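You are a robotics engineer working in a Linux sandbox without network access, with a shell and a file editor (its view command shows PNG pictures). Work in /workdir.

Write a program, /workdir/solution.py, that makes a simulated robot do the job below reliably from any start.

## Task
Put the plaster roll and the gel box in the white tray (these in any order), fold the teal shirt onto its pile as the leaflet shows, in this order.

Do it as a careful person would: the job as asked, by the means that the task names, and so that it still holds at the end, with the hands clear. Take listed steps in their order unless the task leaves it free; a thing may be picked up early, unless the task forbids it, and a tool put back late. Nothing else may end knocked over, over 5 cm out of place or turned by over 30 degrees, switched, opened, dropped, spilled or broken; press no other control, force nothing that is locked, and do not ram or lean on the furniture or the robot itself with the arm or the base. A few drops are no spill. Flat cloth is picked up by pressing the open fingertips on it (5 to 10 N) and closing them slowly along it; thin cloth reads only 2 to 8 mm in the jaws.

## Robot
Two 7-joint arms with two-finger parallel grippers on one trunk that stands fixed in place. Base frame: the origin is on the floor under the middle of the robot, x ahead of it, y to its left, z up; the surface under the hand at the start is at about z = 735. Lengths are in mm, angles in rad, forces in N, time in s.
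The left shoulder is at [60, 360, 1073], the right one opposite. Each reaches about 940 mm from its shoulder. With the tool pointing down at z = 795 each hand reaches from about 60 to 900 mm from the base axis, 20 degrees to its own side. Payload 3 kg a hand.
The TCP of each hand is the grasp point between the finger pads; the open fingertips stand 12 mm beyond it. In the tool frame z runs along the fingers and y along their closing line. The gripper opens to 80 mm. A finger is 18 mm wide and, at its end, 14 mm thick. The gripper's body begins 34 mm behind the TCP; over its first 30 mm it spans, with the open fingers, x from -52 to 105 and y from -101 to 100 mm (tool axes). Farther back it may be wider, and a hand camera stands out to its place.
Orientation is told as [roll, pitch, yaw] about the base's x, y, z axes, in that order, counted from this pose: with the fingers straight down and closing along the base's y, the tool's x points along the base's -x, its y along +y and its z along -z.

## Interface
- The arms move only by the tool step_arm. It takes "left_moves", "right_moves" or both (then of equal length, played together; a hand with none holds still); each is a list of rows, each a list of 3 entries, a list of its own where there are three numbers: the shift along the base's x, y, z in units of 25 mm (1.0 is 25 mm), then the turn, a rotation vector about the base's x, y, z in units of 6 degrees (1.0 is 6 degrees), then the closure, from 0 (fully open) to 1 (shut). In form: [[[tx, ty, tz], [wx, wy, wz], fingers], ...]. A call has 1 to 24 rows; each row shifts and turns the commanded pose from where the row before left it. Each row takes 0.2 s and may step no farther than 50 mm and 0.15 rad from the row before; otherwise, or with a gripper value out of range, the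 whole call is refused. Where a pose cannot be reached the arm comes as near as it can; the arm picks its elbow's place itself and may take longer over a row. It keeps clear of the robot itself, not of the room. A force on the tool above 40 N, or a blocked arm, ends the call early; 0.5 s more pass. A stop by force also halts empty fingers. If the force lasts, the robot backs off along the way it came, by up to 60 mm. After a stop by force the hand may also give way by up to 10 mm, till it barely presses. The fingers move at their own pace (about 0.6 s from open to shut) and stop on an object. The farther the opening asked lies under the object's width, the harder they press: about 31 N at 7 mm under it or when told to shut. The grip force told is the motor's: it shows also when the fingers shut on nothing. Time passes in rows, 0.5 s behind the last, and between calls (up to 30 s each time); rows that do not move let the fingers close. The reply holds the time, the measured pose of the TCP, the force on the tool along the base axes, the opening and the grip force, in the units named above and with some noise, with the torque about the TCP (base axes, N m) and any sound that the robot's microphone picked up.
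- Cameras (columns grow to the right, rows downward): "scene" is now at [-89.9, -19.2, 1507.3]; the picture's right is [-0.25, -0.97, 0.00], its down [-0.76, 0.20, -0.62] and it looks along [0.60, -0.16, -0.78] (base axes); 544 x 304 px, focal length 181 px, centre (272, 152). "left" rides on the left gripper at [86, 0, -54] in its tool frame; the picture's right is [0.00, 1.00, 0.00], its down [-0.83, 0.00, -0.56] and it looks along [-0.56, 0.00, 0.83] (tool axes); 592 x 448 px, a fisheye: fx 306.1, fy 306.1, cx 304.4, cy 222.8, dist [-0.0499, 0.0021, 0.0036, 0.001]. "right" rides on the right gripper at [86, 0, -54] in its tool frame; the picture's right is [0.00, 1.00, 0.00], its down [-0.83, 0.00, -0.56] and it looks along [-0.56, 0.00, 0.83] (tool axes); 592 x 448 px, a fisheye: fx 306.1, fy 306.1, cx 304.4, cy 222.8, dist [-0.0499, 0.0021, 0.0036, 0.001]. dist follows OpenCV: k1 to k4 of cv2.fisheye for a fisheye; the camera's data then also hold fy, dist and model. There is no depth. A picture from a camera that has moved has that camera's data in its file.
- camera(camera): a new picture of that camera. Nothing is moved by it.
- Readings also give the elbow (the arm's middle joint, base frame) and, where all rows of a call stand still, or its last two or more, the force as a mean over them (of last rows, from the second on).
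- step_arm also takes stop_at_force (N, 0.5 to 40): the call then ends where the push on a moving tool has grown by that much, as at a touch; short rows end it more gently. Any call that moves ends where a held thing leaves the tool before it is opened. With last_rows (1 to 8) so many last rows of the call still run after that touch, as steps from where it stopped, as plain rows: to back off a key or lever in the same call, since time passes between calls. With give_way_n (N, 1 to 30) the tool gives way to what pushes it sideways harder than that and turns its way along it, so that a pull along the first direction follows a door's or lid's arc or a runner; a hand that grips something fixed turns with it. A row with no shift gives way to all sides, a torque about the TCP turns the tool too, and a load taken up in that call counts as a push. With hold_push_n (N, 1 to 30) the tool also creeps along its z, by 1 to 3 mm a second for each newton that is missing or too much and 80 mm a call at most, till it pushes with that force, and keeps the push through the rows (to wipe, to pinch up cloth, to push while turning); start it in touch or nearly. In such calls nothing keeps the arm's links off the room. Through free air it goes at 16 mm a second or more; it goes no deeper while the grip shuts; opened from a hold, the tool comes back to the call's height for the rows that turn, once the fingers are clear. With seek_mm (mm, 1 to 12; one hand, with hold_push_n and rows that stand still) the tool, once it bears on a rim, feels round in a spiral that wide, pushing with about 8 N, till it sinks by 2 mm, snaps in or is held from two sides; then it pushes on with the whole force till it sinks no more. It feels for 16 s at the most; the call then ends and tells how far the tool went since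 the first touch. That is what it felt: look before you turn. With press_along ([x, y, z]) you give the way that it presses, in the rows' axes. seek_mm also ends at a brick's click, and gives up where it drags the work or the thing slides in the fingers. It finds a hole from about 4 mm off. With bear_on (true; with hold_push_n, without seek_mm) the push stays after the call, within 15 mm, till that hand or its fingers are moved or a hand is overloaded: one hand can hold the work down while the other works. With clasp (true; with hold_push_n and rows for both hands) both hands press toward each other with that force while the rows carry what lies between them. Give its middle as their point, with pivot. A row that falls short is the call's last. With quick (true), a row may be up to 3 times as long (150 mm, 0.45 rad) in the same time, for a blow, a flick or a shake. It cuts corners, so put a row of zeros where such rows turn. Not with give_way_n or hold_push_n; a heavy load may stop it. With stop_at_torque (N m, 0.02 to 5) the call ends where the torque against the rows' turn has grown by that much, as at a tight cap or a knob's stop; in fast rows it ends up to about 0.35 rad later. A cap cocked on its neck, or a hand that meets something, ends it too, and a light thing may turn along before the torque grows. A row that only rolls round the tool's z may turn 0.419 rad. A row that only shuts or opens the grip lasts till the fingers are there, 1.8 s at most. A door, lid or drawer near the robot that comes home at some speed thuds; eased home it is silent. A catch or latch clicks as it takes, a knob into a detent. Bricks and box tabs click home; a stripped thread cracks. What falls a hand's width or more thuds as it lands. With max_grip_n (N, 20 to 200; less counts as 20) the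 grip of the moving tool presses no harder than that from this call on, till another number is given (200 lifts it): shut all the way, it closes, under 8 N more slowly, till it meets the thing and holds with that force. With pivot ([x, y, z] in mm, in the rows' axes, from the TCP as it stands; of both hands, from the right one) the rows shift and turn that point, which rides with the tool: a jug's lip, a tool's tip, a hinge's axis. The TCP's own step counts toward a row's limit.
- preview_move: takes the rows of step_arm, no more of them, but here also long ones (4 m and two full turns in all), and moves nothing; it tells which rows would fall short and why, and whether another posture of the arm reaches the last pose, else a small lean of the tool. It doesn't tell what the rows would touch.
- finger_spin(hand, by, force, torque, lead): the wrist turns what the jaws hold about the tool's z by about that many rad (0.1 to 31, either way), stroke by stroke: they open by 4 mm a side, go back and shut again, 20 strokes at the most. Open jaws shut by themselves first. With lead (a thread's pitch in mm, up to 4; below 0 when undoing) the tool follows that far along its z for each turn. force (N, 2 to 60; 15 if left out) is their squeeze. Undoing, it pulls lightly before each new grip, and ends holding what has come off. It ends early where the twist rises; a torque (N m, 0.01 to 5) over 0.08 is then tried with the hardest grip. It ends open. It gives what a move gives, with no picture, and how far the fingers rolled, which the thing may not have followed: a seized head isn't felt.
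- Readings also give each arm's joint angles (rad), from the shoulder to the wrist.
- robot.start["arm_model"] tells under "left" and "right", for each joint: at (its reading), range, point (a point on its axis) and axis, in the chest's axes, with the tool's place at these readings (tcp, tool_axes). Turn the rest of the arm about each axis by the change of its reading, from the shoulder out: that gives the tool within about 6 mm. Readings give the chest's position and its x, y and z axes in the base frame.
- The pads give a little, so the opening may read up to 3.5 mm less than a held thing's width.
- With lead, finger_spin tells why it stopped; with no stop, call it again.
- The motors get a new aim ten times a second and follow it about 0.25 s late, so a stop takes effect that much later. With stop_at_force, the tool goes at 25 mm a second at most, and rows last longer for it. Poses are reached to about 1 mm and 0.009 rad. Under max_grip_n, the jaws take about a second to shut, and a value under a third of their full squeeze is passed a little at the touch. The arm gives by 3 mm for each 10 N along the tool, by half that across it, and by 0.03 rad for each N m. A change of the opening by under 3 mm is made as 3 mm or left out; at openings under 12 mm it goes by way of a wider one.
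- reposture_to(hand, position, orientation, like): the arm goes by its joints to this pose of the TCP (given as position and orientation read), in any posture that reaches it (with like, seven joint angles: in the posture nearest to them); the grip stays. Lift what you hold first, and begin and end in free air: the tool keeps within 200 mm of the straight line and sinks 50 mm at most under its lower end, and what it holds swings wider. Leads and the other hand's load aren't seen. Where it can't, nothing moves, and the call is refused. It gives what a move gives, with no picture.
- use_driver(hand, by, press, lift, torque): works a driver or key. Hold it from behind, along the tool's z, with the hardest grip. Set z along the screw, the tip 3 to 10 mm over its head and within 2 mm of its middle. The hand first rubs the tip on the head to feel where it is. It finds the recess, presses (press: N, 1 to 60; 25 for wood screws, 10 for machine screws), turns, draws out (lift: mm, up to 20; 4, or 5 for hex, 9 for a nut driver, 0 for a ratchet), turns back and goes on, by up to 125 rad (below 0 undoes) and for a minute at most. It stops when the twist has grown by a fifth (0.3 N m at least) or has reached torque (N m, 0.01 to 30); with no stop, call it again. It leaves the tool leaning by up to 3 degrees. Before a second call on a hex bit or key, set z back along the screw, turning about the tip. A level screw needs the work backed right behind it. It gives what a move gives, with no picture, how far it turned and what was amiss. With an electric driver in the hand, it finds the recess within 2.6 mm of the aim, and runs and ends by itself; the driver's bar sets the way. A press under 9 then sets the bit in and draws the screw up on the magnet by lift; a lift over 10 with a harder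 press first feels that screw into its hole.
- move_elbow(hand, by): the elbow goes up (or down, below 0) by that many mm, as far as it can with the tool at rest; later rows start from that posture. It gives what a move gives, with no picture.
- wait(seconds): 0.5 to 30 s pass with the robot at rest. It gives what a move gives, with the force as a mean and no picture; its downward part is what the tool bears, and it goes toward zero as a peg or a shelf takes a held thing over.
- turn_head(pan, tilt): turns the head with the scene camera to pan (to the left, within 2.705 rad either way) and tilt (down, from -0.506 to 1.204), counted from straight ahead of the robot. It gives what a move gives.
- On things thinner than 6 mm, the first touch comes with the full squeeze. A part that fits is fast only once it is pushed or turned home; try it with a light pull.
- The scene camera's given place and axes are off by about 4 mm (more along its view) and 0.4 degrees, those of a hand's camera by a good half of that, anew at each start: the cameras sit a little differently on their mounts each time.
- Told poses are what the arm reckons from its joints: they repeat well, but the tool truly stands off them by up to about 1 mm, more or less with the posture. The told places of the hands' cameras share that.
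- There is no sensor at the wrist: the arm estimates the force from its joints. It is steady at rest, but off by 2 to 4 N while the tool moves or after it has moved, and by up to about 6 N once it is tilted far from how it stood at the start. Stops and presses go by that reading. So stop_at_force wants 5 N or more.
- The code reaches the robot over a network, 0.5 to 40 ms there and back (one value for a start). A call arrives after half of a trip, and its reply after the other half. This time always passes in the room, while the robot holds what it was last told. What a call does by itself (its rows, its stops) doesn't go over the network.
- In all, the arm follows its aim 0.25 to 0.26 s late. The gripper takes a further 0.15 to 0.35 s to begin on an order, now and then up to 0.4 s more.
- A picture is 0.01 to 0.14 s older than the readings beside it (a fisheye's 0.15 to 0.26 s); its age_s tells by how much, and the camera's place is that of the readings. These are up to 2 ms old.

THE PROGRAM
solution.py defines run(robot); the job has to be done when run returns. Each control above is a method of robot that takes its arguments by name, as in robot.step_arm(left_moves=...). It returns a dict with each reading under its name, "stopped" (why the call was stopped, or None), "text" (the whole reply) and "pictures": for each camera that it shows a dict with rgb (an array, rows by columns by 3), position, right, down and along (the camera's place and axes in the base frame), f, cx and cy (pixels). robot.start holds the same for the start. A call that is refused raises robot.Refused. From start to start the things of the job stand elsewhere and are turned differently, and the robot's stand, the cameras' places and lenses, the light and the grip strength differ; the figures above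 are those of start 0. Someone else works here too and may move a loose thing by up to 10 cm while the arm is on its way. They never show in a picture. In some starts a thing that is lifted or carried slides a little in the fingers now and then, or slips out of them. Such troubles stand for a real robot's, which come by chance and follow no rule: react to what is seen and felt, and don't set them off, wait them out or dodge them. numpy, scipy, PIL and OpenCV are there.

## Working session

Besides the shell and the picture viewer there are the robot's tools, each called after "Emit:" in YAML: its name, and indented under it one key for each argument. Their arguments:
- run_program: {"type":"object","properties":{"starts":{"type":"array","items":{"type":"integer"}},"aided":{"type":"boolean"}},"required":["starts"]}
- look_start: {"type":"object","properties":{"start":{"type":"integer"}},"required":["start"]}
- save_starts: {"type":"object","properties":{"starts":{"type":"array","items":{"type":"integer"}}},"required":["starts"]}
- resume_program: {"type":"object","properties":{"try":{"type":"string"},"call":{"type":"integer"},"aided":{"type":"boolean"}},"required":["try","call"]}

Start 0 reads:
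clock: 0.0
left_position: [562.7, 234.7, 1035.6]
left_orientation: [0.0, 0.0, 0.0]
left_force: [0.0, 0.0, 0.0]
left_wrist_torque: [0.0, 0.0, 0.0]
left_width: 80.0
left_finger_force: 0.0
left_joint angles: [0.108, -0.049, 0.134, 2.224, 0.009, 0.967, 0.237]
left_elbow: [125.1, 342.0, 1393.1]
right_position: [574.7, -272.7, 1069.7]
right_orientation: [-0.002, 0.0, 0.002]
right_force: [0.0, 0.0, 0.0]
right_wrist_torque: [0.0, 0.0, 0.0]
right_width: 80.0
right_finger_force: 0.1
right_joint angles: [0.082, -0.073, 0.086, 2.159, 0.005, 1.056, 0.162]
right_elbow: [118.1, -347.9, 1393.9]
chest position: [-0.1, -0.2, 1073.0]
chest axes: [[1.0, -0.0002, 0.0], [0.0002, 1.0, 0.0], [0.0, 0.0, 1.0]]
head pan, tilt: [-0.253, 0.897]
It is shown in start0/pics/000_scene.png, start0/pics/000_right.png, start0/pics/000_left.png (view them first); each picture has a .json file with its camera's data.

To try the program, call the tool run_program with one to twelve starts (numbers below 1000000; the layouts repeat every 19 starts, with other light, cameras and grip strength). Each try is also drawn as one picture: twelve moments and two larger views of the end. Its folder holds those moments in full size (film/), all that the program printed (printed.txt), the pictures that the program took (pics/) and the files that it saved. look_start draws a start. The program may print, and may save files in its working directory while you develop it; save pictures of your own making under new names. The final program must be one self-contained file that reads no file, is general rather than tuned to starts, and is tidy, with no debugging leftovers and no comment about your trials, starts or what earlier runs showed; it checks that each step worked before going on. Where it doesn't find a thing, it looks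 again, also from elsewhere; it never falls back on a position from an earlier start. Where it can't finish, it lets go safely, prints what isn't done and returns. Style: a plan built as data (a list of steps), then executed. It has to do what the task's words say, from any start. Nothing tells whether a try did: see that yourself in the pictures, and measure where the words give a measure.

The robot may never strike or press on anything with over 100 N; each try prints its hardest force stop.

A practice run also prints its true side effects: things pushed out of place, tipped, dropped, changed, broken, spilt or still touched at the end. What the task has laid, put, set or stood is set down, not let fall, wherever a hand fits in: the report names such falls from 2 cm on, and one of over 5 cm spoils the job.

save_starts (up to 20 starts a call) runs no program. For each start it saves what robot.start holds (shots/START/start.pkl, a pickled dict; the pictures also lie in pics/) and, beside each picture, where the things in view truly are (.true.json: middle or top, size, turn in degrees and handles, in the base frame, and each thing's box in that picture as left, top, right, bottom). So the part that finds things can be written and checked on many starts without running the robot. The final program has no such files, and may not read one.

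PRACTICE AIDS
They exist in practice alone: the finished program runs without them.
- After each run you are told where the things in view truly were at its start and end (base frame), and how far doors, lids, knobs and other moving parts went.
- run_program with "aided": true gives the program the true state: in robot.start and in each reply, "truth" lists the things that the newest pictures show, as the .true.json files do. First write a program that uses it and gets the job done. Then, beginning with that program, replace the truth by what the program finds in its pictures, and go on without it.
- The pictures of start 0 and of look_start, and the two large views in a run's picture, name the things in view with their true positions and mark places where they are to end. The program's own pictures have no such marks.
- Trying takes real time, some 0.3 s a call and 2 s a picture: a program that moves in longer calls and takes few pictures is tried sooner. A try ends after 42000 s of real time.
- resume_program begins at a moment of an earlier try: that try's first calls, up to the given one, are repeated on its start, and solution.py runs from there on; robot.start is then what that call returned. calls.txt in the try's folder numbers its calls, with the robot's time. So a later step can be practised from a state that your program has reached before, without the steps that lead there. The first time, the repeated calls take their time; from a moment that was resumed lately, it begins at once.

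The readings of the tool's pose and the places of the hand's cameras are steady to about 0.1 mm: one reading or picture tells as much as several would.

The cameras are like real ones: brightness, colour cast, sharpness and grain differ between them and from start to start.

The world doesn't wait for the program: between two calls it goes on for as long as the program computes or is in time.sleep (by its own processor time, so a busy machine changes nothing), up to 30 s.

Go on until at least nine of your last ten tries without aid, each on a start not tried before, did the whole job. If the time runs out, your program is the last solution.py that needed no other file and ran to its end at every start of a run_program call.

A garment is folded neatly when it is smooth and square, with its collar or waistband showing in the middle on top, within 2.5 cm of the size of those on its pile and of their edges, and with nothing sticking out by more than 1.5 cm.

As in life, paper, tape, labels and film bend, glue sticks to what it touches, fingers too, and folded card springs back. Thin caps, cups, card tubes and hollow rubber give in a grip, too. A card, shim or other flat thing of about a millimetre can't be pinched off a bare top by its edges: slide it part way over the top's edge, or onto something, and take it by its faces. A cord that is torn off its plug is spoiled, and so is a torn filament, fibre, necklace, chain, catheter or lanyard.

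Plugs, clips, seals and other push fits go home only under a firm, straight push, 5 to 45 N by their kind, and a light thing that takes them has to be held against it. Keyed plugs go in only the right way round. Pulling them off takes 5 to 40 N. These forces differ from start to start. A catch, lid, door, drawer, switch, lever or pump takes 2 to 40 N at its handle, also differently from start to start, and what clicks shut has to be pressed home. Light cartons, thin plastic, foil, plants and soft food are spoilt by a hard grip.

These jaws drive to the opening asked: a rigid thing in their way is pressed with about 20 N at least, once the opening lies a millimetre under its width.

```bash
cd /workdir; ls -laR . | head -50; cat start0/pics/*.json; nproc; free -g; python3 -V
```

```text
.:
total 16
drwxr-xr-x  4 agent agent 4096 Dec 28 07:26 .
drwxr-xr-x 22 root  root  4096 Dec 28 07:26 ..
drwxr-xr-x  2 agent agent 4096 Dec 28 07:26 pics
drwxr-xr-x  3 agent agent 4096 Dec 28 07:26 start0

./pics:
total 8
drwxr-xr-x 2 agent agent 4096 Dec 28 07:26 .
drwxr-xr-x 4 agent agent 4096 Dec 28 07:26 ..

./start0:
total 12
drwxr-xr-x 3 agent agent 4096 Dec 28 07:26 .
drwxr-xr-x 4 agent agent 4096 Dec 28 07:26 ..
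drwxr-xr-x 2 agent agent 4096 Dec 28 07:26 pics

./start0/pics:
total 1008
drwxr-xr-x 2 agent agent   4096 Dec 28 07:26 .
drwxr-xr-x 3 agent agent   4096 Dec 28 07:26 ..
-rw-r--r-- 1 agent agent    270 Jan  1  1970 000_left.json
-rw-r--r-- 1 agent agent 391457 Jan  1  1970 000_left.png
-rw-r--r-- 1 agent agent    267 Jan  1  1970 000_right.json
-rw-r--r-- 1 agent agent 368629 Jan  1  1970 000_right.png
-rw-r--r-- 1 agent agent    195 Jan  1  1970 000_scene.json
-rw-r--r-- 1 agent agent 248830 Jan  1  1970 000_scene.png
{"position": [476.6, 234.5, 1090.1], "right": [-0.0004, 1.0, -0.0009], "down": [0.8268, 0.0008, 0.5625], "along": [0.5625, -0.0005, -0.8268], "f": 306.1, "cx": 304.4, "cy": 222.8, "fy": 306.1, "dist": [-0.0499, 0.0021, 0.0036, 0.001], "model": "fisheye", "age_s": 0.234}{"position": [489.8, -272.4, 1123.9], "right": [-0.0034, 1.0, -0.0021], "down": [0.8272, 0.004, 0.562], "along": [0.562, 0.0001, -0.8272], "f": 306.1, "cx": 304.4, "cy": 222.8, "fy": 306.1, "dist": [-0.0499, 0.0021, 0.0036, 0.001], "model": "fisheye", "age_s": 0.218}{"position": [-89.9, -19.2, 1507.3], "right": [-0.2509, -0.968, 0.0], "down": [-0.7563, 0.196, -0.6242], "along": [0.6042, -0.1566, -0.7813], "f": 181.2, "cx": 272.0, "cy": 152.0, "age_s": 0.076}2
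               total        used        free      shared  buff/cache   available
Mem:               3           0           3           0           0           3
Swap:              0           0           0
Python 3.13.15
```

View /workdir/start0/pics/000_scene.png

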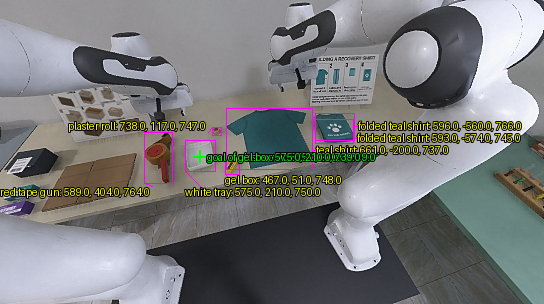

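View /workdir/start0/pics/000_right.png

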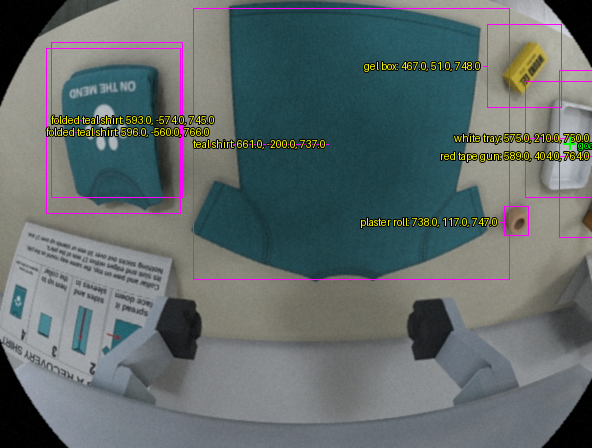

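View /workdir/start0/pics/000_left.png

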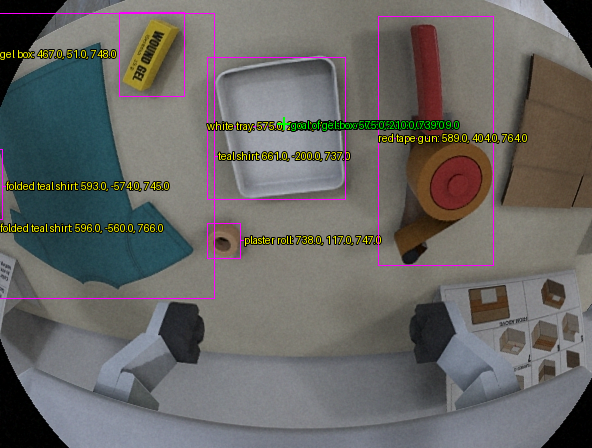

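Emit:
save_starts:
  starts: [0,1,2,3,4,5,6,7,8,9,10,11,12,13,14,15,16,17,18]

```text
shots/0: start.pkl, pics/000_scene.true.json, pics/000_right.true.json, pics/000_left.true.json
shots/1: start.pkl, pics/000_scene.true.json, pics/000_right.true.json, pics/000_left.true.json
shots/2: start.pkl, pics/000_scene.true.json, pics/000_right.true.json, pics/000_left.true.json
shots/3: start.pkl, pics/000_scene.true.json, pics/000_right.true.json, pics/000_left.true.json
shots/4: start.pkl, pics/000_scene.true.json, pics/000_right.true.json, pics/000_left.true.json
shots/5: start.pkl, pics/000_scene.true.json, pics/000_right.true.json, pics/000_left.true.json
shots/6: start.pkl, pics/000_scene.true.json, pics/000_right.true.json, pics/000_left.true.json
shots/7: start.pkl, pics/000_scene.true.json, pics/000_right.true.json, pics/000_left.true.json
shots/8: start.pkl, pics/000_scene.true.json, pics/000_right.true.json, pics/000_left.true.json
shots/9: start.pkl, pics/000_scene.true.json, pics/000_right.true.json, pics/000_left.true.json
shots/10: start.pkl, pics/000_scene.true.json, pics/000_right.true.json, pics/000_left.true.json
shots/11: start.pkl, pics/000_scene.true.json, pics/000_right.true.json, pics/000_left.true.json
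shots/12: start.pkl, pics/000_scene.true.json, pics/000_right.true.json, pics/000_left.true.json
shots/13: start.pkl, pics/000_scene.true.json, pics/000_right.true.json, pics/000_left.true.json
shots/14: start.pkl, pics/000_scene.true.json, pics/000_right.true.json, pics/000_left.true.json
shots/15: start.pkl, pics/000_scene.true.json, pics/000_right.true.json, pics/000_left.true.json
shots/16: start.pkl, pics/000_scene.true.json, pics/000_right.true.json, pics/000_left.true.json
shots/17: start.pkl, pics/000_scene.true.json, pics/000_right.true.json, pics/000_left.true.json
shots/18: start.pkl, pics/000_scene.true.json, pics/000_right.true.json, pics/000_left.true.json
```

Emit:
look_start:
  start: 1

```text
clock: 0.0
left_position: [407.0, 53.0, 1070.5]
left_orientation: [0.0, 0.0, 0.0]
left_force: [0.0, 0.0, 0.0]
left_wrist_torque: [0.0, 0.0, 0.0]
left_width: 80.1
left_finger_force: 0.0
left_joint angles: [0.552, -0.253, 0.164, 2.347, 0.047, 1.045, 0.686]
left_elbow: [53.3, 348.9, 1398.9]
right_position: [495.3, -298.3, 1049.4]
right_orientation: [0.0, 0.0, 0.0]
right_force: [0.0, 0.0, 0.0]
right_wrist_torque: [0.0, 0.0, 0.0]
right_width: 80.1
right_finger_force: 0.1
right_joint angles: [0.056, -0.3, 0.082, 2.454, 0.028, 0.986, 0.119]
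right_elbow: [44.9, -354.0, 1398.9]
chest position: [-0.2, -0.1, 1073.1]
chest axes: [[1.0, -0.0002, 0.0], [0.0002, 1.0, 0.0], [0.0, 0.0, 1.0]]
head pan, tilt: [-0.286, 0.855]
pictures: runs/002_start1/pics/000_scene.png, runs/002_start1/pics/000_right.png, runs/002_start1/pics/000_left.png
```

```bash
cd /workdir; ls shots/0 shots/0/pics; cat shots/0/pics/*true.json; python3 -c "
import pickle
s=pickle.load(open('shots/0/start.pkl','rb'))
for k,v in s.items():
    if k!='pictures': print(k,repr(v))
for k,v in s['pictures'].items(): print(k,{a:(b if a!='rgb' else b.shape) for a,b in v.items()})
"; pip list 2>/dev/null
```

```text
shots/0:
pics
start.pkl

shots/0/pics:
000_left.json
000_left.png
000_left.true.json
000_right.json
000_right.png
000_right.true.json
000_scene.json
000_scene.png
000_scene.true.json
{"time_s": 0.0, "things": [{"name": "plaster roll", "centre": [738.0, 117.0, 747.0], "size": [44.0, 44.0, 25.0], "yaw": 5.0, "tilt": 0, "foot_top_z": [735.0, 760.0], "box": [207, 223, 240, 258]}, {"name": "shirt tray", "top": [575.0, 210.0, 739.0], "size": [124.0, 154.0], "yaw": -83.0}, {"name": "gel box", "centre": [467.0, 51.0, 748.0], "size": [85.0, 32.0, 26.0], "yaw": -35.0, "tilt": 0, "foot_top_z": [735.0, 761.0], "box": [119, 12, 184, 96]}, {"name": "teal shirt", "centre": [661.0, -200.0, 737.0], "corners": [[776.0, -453.0, 738.0], [776.0, 52.0, 738.0], [430.0, -34.0, 737.0], [429.0, -367.0, 737.0]], "top_z": 743.0, "own_corners": [[429.0, -367.0, 737.0], [430.0, -34.0, 737.0], [776.0, 52.0, 738.0], [776.0, -453.0, 738.0]], "lies_open": 1.0, "neck": [864.0, -200.0, 737.0], "box": [-24, 13, 214, 298]}, {"name": "white tray", "centre": [575.0, 210.0, 750.0], "size": [130.0, 160.0, 30.0], "yaw": -83.0, "tilt": 0, "foot_top_z": [735.0, 765.0], "box": [207, 57, 345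, 199]}, {"name": "red tape gun", "centre": [589.0, 404.0, 764.0], "size": [307.0, 125.0, 58.0], "yaw": 10.0, "tilt": 0, "foot_top_z": [735.0, 793.0], "handles": [[500.0, 371.0, 764.0]], "box": [378, 16, 493, 265]}, {"name": "folded teal shirt", "centre": [596.0, -560.0, 766.0], "size": [189.0, 229.0, 21.0], "yaw": -97.0, "tilt": 0, "foot_top_z": [756.0, 777.0], "box": [-25, 169, -4, 228]}, {"name": "folded teal shirt", "centre": [593.0, -574.0, 745.0], "size": [189.0, 229.0, 21.0], "yaw": -99.0, "tilt": 0, "foot_top_z": [733.0, 757.0], "box": [-25, 149, 2, 219]}]}{"time_s": 0.0, "things": [{"name": "plaster roll", "centre": [738.0, 117.0, 747.0], "size": [44.0, 44.0, 25.0], "yaw": 5.0, "tilt": 0, "foot_top_z": [735.0, 760.0], "box": [504, 206, 528, 235]}, {"name": "shirt tray", "top": [575.0, 210.0, 739.0], "size": [124.0, 154.0], "yaw": -83.0}, {"name": "gel box", "centre": [467.0, 51.0, 748.0], "size": [85.0, 32.0, 26.0], "yaw": -35.0, "tilt": 0, "foot_top_z": [735.0, 761.0], "box": [487, 24, 561, 107]}, {"name": "teal shirt", "centre": [661.0, -200.0, 737.0], "corners": [[776.0, -453.0, 738.0], [776.0, 52.0, 738.0], [430.0, -34.0, 737.0], [429.0, -367.0, 737.0]], "top_z": 743.0, "own_corners": [[429.0, -367.0, 737.0], [430.0, -34.0, 737.0], [776.0, 52.0, 738.0], [776.0, -453.0, 738.0]], "lies_open": 1.0, "neck": [864.0, -200.0, 737.0], "box": [193, 8, 509, 279]}, {"name": "white tray", "centre": [575.0, 210.0, 750.0], "size": [130.0, 160.0, 30.0], "yaw": -83.0, "tilt": 0, "foot_top_z": [735.0, 765.0], "box": [525, 81, 611, 197]}, {"name": "red tape gun", "centre": [589.0, 404.0, 764.0], "size": [307.0, 125.0, 58.0], "yaw": 10.0, "tilt": 0, "foot_top_z": [735.0, 793.0], "handles": [[500.0, 371.0, 764.0]], "box": [559, 70, 634, 237]}, {"name": "folded teal shirt", "centre":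 [596.0, -560.0, 766.0], "size": [189.0, 229.0, 21.0], "yaw": -97.0, "tilt": 0, "foot_top_z": [756.0, 777.0], "box": [46, 48, 180, 213]}, {"name": "folded teal shirt", "centre": [593.0, -574.0, 745.0], "size": [189.0, 229.0, 21.0], "yaw": -99.0, "tilt": 0, "foot_top_z": [733.0, 757.0], "box": [51, 42, 182, 197]}]}{"time_s": 0.0, "things": [{"name": "plaster roll", "centre": [738.0, 117.0, 747.0], "size": [44.0, 44.0, 25.0], "yaw": 5.0, "tilt": 0, "foot_top_z": [735.0, 760.0], "box": [212, 127, 221, 135]}, {"name": "shirt tray", "top": [575.0, 210.0, 739.0], "size": [124.0, 154.0], "yaw": -83.0}, {"name": "gel box", "centre": [467.0, 51.0, 748.0], "size": [85.0, 32.0, 26.0], "yaw": -35.0, "tilt": 0, "foot_top_z": [735.0, 761.0], "box": [225, 157, 239, 174]}, {"name": "teal shirt", "centre": [661.0, -200.0, 737.0], "corners": [[776.0, -453.0, 738.0], [776.0, 52.0, 738.0], [430.0, -34.0, 737.0], [429.0, -367.0, 737.0]], "top_z": 743.0, "own_corners": [[429.0, -367.0, 737.0], [430.0, -34.0, 737.0], [776.0, 52.0, 738.0], [776.0, -453.0, 738.0]], "lies_open": 1.0, "neck": [864.0, -200.0, 737.0], "box": [226, 108, 312, 169]}, {"name": "white tray", "centre": [575.0, 210.0, 750.0], "size": [130.0, 160.0, 30.0], "yaw": -83.0, "tilt": 0, "foot_top_z": [735.0, 765.0], "box": [185, 140, 215, 171]}, {"name": "red tape gun", "centre": [589.0, 404.0, 764.0], "size": [307.0, 125.0, 58.0], "yaw": 10.0, "tilt": 0, "foot_top_z": [735.0, 793.0], "handles": [[500.0, 371.0, 764.0]], "box": [144, 132, 172, 183]}, {"name": "folded teal shirt", "centre": [596.0, -560.0, 766.0], "size": [189.0, 229.0, 21.0], "yaw": -97.0, "tilt": 0, "foot_top_z": [756.0, 777.0], "box": [315, 113, 354, 140]}, {"name": "folded teal shirt", "centre": [593.0, -574.0, 745.0], "size": [189.0, 229.0, 21.0], "yaw": -99.0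, "tilt": 0, "foot_top_z": [733.0, 757.0], "box": [315, 119, 353, 143]}]}stopped None
text 'clock: 0.0\nleft_position: [562.7, 234.7, 1035.6]\nleft_orientation: [0.0, 0.0, 0.0]\nleft_force: [0.0, 0.0, 0.0]\nleft_wrist_torque: [0.0, 0.0, 0.0]\nleft_width: 80.0\nleft_finger_force: 0.0\nleft_joint angles: [0.108, -0.049, 0.134, 2.224, 0.009, 0.967, 0.237]\nleft_elbow: [125.1, 342.0, 1393.1]\nright_position: [574.7, -272.7, 1069.7]\nright_orientation: [-0.002, 0.0, 0.002]\nright_force: [0.0, 0.0, 0.0]\nright_wrist_torque: [0.0, 0.0, 0.0]\nright_width: 80.0\nright_finger_force: 0.1\nright_joint angles: [0.082, -0.073, 0.086, 2.159, 0.005, 1.056, 0.162]\nright_elbow: [118.1, -347.9, 1393.9]\nchest position: [-0.1, -0.2, 1073.0]\nchest axes: [[1.0, -0.0002, 0.0], [0.0002, 1.0, 0.0], [0.0, 0.0, 1.0]]\nhead pan, tilt: [-0.253, 0.897]'
clock 0.0
left_position [562.7, 234.7, 1035.6]
left_orientation [0.0, 0.0, 0.0]
left_force [0.0, 0.0, 0.0]
left_wrist_torque [0.0, 0.0, 0.0]
left_width 80.0
left_finger_force 0.0
left_joint angles [0.108, -0.049, 0.134, 2.224, 0.009, 0.967, 0.237]
left_elbow [125.1, 342.0, 1393.1]
right_position [574.7, -272.7, 1069.7]
right_orientation [-0.002, 0.0, 0.002]
right_force [0.0, 0.0, 0.0]
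right_wrist_torque [0.0, 0.0, 0.0]
right_width 80.0
right_finger_force 0.1
right_joint angles [0.082, -0.073, 0.086, 2.159, 0.005, 1.056, 0.162]
right_elbow [118.1, -347.9, 1393.9]
chest position [-0.1, -0.2, 1073.0]
chest axes [[1.0, -0.0002, 0.0], [0.0002, 1.0, 0.0], [0.0, 0.0, 1.0]]
head pan, tilt [-0.253, 0.897]
arm_model {'left': {'at': [0.10873, -0.04887, 0.13387, 2.22303, 0.00785, 0.96656, 0.23771], 'range': [[-2.86234, 2.86234], [-1.72788, 1.72788], [-2.86234, 2.86234], [0.10472, 3.03687], [-2.86234, 2.86234], [-0.57596, 3.12414], [-3.64774, 2.07694]], 'point': [[60.0, 360.0, 0.0], [60.0, 360.0, 0.0], [44.6, 361.7, 315.6], [124.6, 341.9, 319.6], [477.2, 255.7, 169.5], [477.2, 255.7, 169.5], [562.8, 235.0, 62.6]], 'axis': [[0.0, 0.0, -1.0], [0.1085, 0.9941, 0.0], [0.0486, -0.0053, -0.9988], [0.24, 0.9707, 0.0065], [-0.8, 0.194, 0.5678], [0.2356, 0.9718, 0.0], [-0.0004, 0.0001, 1.0]], 'slides': [False, False, False, False, False, False, False], 'tcp': [562.8, 235.0, -37.4], 'tool_axes': [[-1.0, 0.0002, -0.0004], [0.0002, 1.0, -0.0001], [0.0004, -0.0001, -1.0]]}, 'right': {'at': [0.08116, -0.07278, 0.0857, 2.1588, 0.00524, 1.05558, 0.16162], 'range': [[-2.86234, 2.86234], [-1.72788, 1.72788], [-2.86234, 2.86234], [0.10472, 3.03687], [-2.86234, 2.86234], [-0.57596, 3.12414], [-3.64774, 2.07694]], 'point': [[60.0, -360.0, 0.0], [60.0, -360.0, 0.0], [37.1, -361.9, 315.2], [118.2, -348.2, 321.1], [487.9, -286.7, 203.7], [487.9, -286.7, 203.7], [574.8, -272.5, 96.7]], 'axis': [[0.0, 0.0, 1.0], [-0.0811, 0.9967, 0.0], [-0.0725, -0.0059, 0.9973], [-0.1659, 0.9861, -0.0062], [0.8586, 0.1413, -0.4928], [-0.1633, 0.9866, -0.0016], [0.0001, -0.0016, -1.0]], 'slides': [False, False, False, False, False, False, False], 'tcp': [574.8, -272.7, -3.3], 'tool_axes': [[-1.0, -0.0025,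 -0.0001], [-0.0025, 1.0, -0.0016], [0.0001, -0.0016, -1.0]]}}
scene {'position': array([ -89.9,  -19.2, 1507.3]), 'right': array([-0.2509, -0.968 ,  0.    ]), 'down': array([-0.7563,  0.196 , -0.6242]), 'along': array([ 0.6042, -0.1566, -0.7813]), 'f': 181.2, 'cx': 272.0, 'cy': 152.0, 'age_s': 0.076, 'rgb': (304, 544, 3)}
right {'position': array([ 489.8, -272.4, 1123.9]), 'right': array([-0.0034,  1.    , -0.0021]), 'down': array([0.8272, 0.004 , 0.562 ]), 'along': array([ 5.620e-01,  1.000e-04, -8.272e-01]), 'f': 306.1, 'cx': 304.4, 'cy': 222.8, 'fy': 306.1, 'dist': array([-0.0499,  0.0021,  0.0036,  0.001 ]), 'model': 'fisheye', 'age_s': 0.218, 'rgb': (448, 592, 3)}
left {'position': array([ 476.6,  234.5, 1090.1]), 'right': array([-4.e-04,  1.e+00, -9.e-04]), 'down': array([8.268e-01, 8.000e-04, 5.625e-01]), 'along': array([ 5.625e-01, -5.000e-04, -8.268e-01]), 'f': 306.1, 'cx': 304.4, 'cy': 222.8, 'fy': 306.1, 'dist': array([-0.0499,  0.0021,  0.0036,  0.001 ]), 'model': 'fisheye', 'age_s': 0.234, 'rgb': (448, 592, 3)}
```

```bash
cd /workdir; mkdir -p v; python3 -c "
import pickle,cv2,numpy as np
ims=[pickle.load(open(f'shots/{i}/start.pkl','rb'))['pictures']['scene']['rgb'] for i in range(19)]
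ims.append(ims[0]*0)
for n,(a,b) in enumerate([(0,12),(12,20)]):
    s=ims[a:b]
    while len(s)%3: s.append(ims[0]*0)
    cv2.imwrite(f'v/scenes{n}.png',np.vstack([np.hstack(s[i:i+3]) for i in range(0,len(s),3)])[...,::-1])
"
```

```text
(no output)
```

View /workdir/v/scenes0.png

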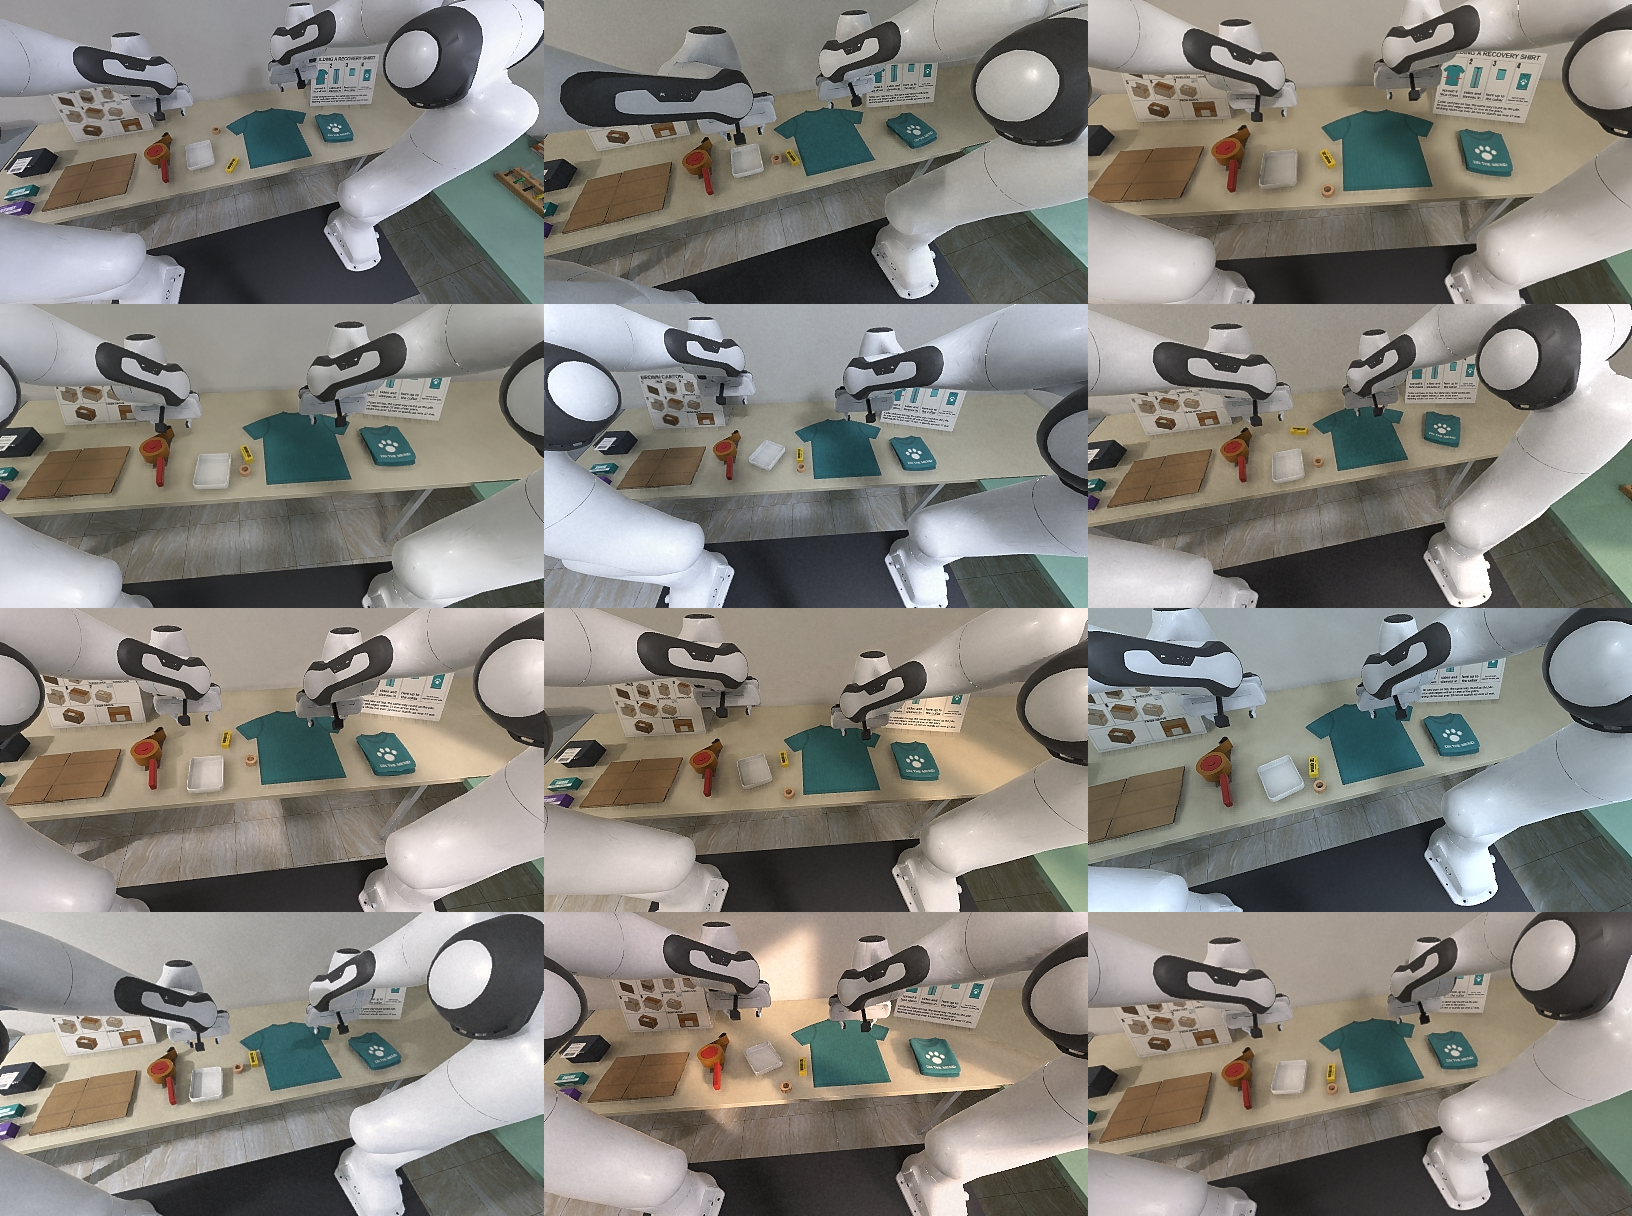

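View /workdir/v/scenes1.png

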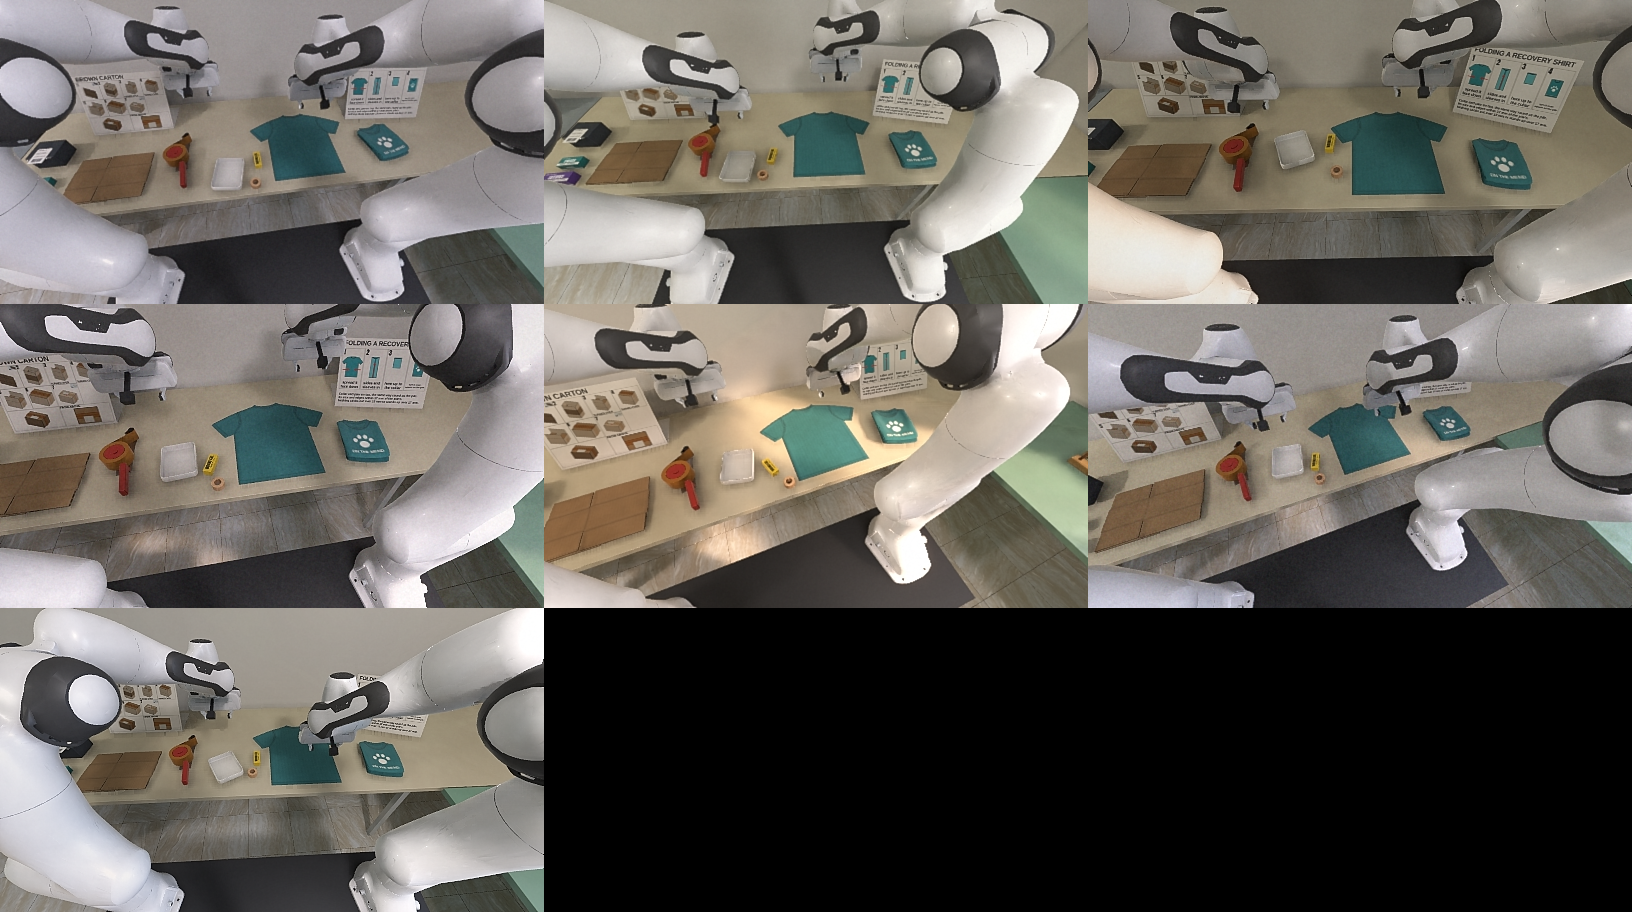

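```bash
cd /workdir; cat > truth.py <<'E'
import json,glob,pickle
def truth(i):
    out={}
    for c in ('scene','left','right'):
        for t in json.load(open(f'shots/{i}/pics/000_{c}.true.json'))['things']:
            n=t['name']
            if n=='folded teal shirt': n+=str(t['centre'][2]>757)
            out[n]=t
    return out
if __name__=='__main__':
  for i in range(19):
    T=truth(i); s=pickle.load(open(f'shots/{i}/start.pkl','rb'))
    print('==',i,s['left_position'],s['right_position'],s['pictures']['scene']['position'],s['head pan, tilt'])
    for n,t in T.items():
        if n=='teal shirt': print('  ',n,t['centre'],t['own_corners'],t['neck'])
        elif n!='shirt tray': print('  ',n,t['centre'],t['size'],t['yaw'],t['foot_top_z'])
E
python3 truth.py
```

```text
== 0 [562.7, 234.7, 1035.6] [574.7, -272.7, 1069.7] [ -89.9  -19.2 1507.3] [-0.253, 0.897]
   plaster roll [738.0, 117.0, 747.0] [44.0, 44.0, 25.0] 5.0 [735.0, 760.0]
   gel box [467.0, 51.0, 748.0] [85.0, 32.0, 26.0] -35.0 [735.0, 761.0]
   teal shirt [661.0, -200.0, 737.0] [[429.0, -367.0, 737.0], [430.0, -34.0, 737.0], [776.0, 52.0, 738.0], [776.0, -453.0, 738.0]] [864.0, -200.0, 737.0]
   white tray [575.0, 210.0, 750.0] [130.0, 160.0, 30.0] -83.0 [735.0, 765.0]
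   red tape gun [589.0, 404.0, 764.0] [307.0, 125.0, 58.0] 10.0 [735.0, 793.0]
   folded teal shirtTrue [596.0, -560.0, 766.0] [189.0, 229.0, 21.0] -97.0 [756.0, 777.0]
   folded teal shirtFalse [593.0, -574.0, 745.0] [189.0, 229.0, 21.0] -99.0 [733.0, 757.0]
== 1 [407.0, 53.0, 1070.5] [495.3, -298.3, 1049.4] [ -88.5  -22.2 1510.6] [-0.286, 0.855]
   plaster roll [553.0, -22.0, 747.0] [44.0, 44.0, 25.0] -94.0 [735.0, 760.0]
   gel box [543.0, -94.0, 748.0] [85.0, 32.0, 26.0] 16.0 [735.0, 761.0]
   teal shirt [661.0, -300.0, 737.0] [[429.0, -467.0, 737.0], [430.0, -134.0, 737.0], [776.0, -48.0, 738.0], [776.0, -553.0, 738.0]] [864.0, -300.0, 737.0]
   white tray [586.0, 109.0, 750.0] [130.0, 160.0, 30.0] -88.0 [735.0, 765.0]
== 2 [542.0, 243.6, 981.7] [552.1, -197.6, 1028.6] [ -86.4   -5.3 1509.1] [-0.068, 0.873]
   plaster roll [379.0, 72.0, 747.0] [44.0, 44.0, 25.0] -92.0 [735.0, 760.0]
   gel box [526.0, 75.0, 748.0] [85.0, 32.0, 26.0] 27.0 [735.0, 761.0]
   teal shirt [611.0, -150.0, 737.0] [[379.0, -317.0, 737.0], [380.0, 16.0, 737.0], [726.0, 102.0, 738.0], [726.0, -403.0, 738.0]] [814.0, -150.0, 737.0]
   white tray [488.0, 260.0, 750.0] [130.0, 160.0, 30.0] -86.0 [735.0, 765.0]
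   red tape gun [539.0, 454.0, 764.0] [307.0, 125.0, 58.0] 10.0 [735.0, 793.0]
== 3 [573.4, 264.3, 976.9] [519.1, -237.3, 1010.3] [ -83.8   -5.9 1513.2] [-0.075, 0.822]
   plaster roll [546.0, 47.0, 747.0] [44.0, 44.0, 25.0] -104.0 [735.0, 760.0]
   gel box [636.0, 40.0, 748.0] [85.0, 32.0, 26.0] -162.0 [735.0, 761.0]
   teal shirt [711.0, -200.0, 737.0] [[479.0, -367.0, 737.0], [480.0, -34.0, 737.0], [826.0, 52.0, 738.0], [826.0, -453.0, 738.0]] [914.0, -200.0, 737.0]
   white tray [555.0, 173.0, 750.0] [130.0, 160.0, 30.0] -93.0 [735.0, 765.0]
   red tape gun [639.0, 404.0, 764.0] [307.0, 125.0, 58.0] 10.0 [735.0, 793.0]Traceback (most recent call last):
  File "/workdir/truth.py", line 16, in <module>
    elif n!='shirt tray': print('  ',n,t['centre'],t['size'],t['yaw'],t['foot_top_z'])
                                                   ~^^^^^^^^
KeyError: 'size'
```

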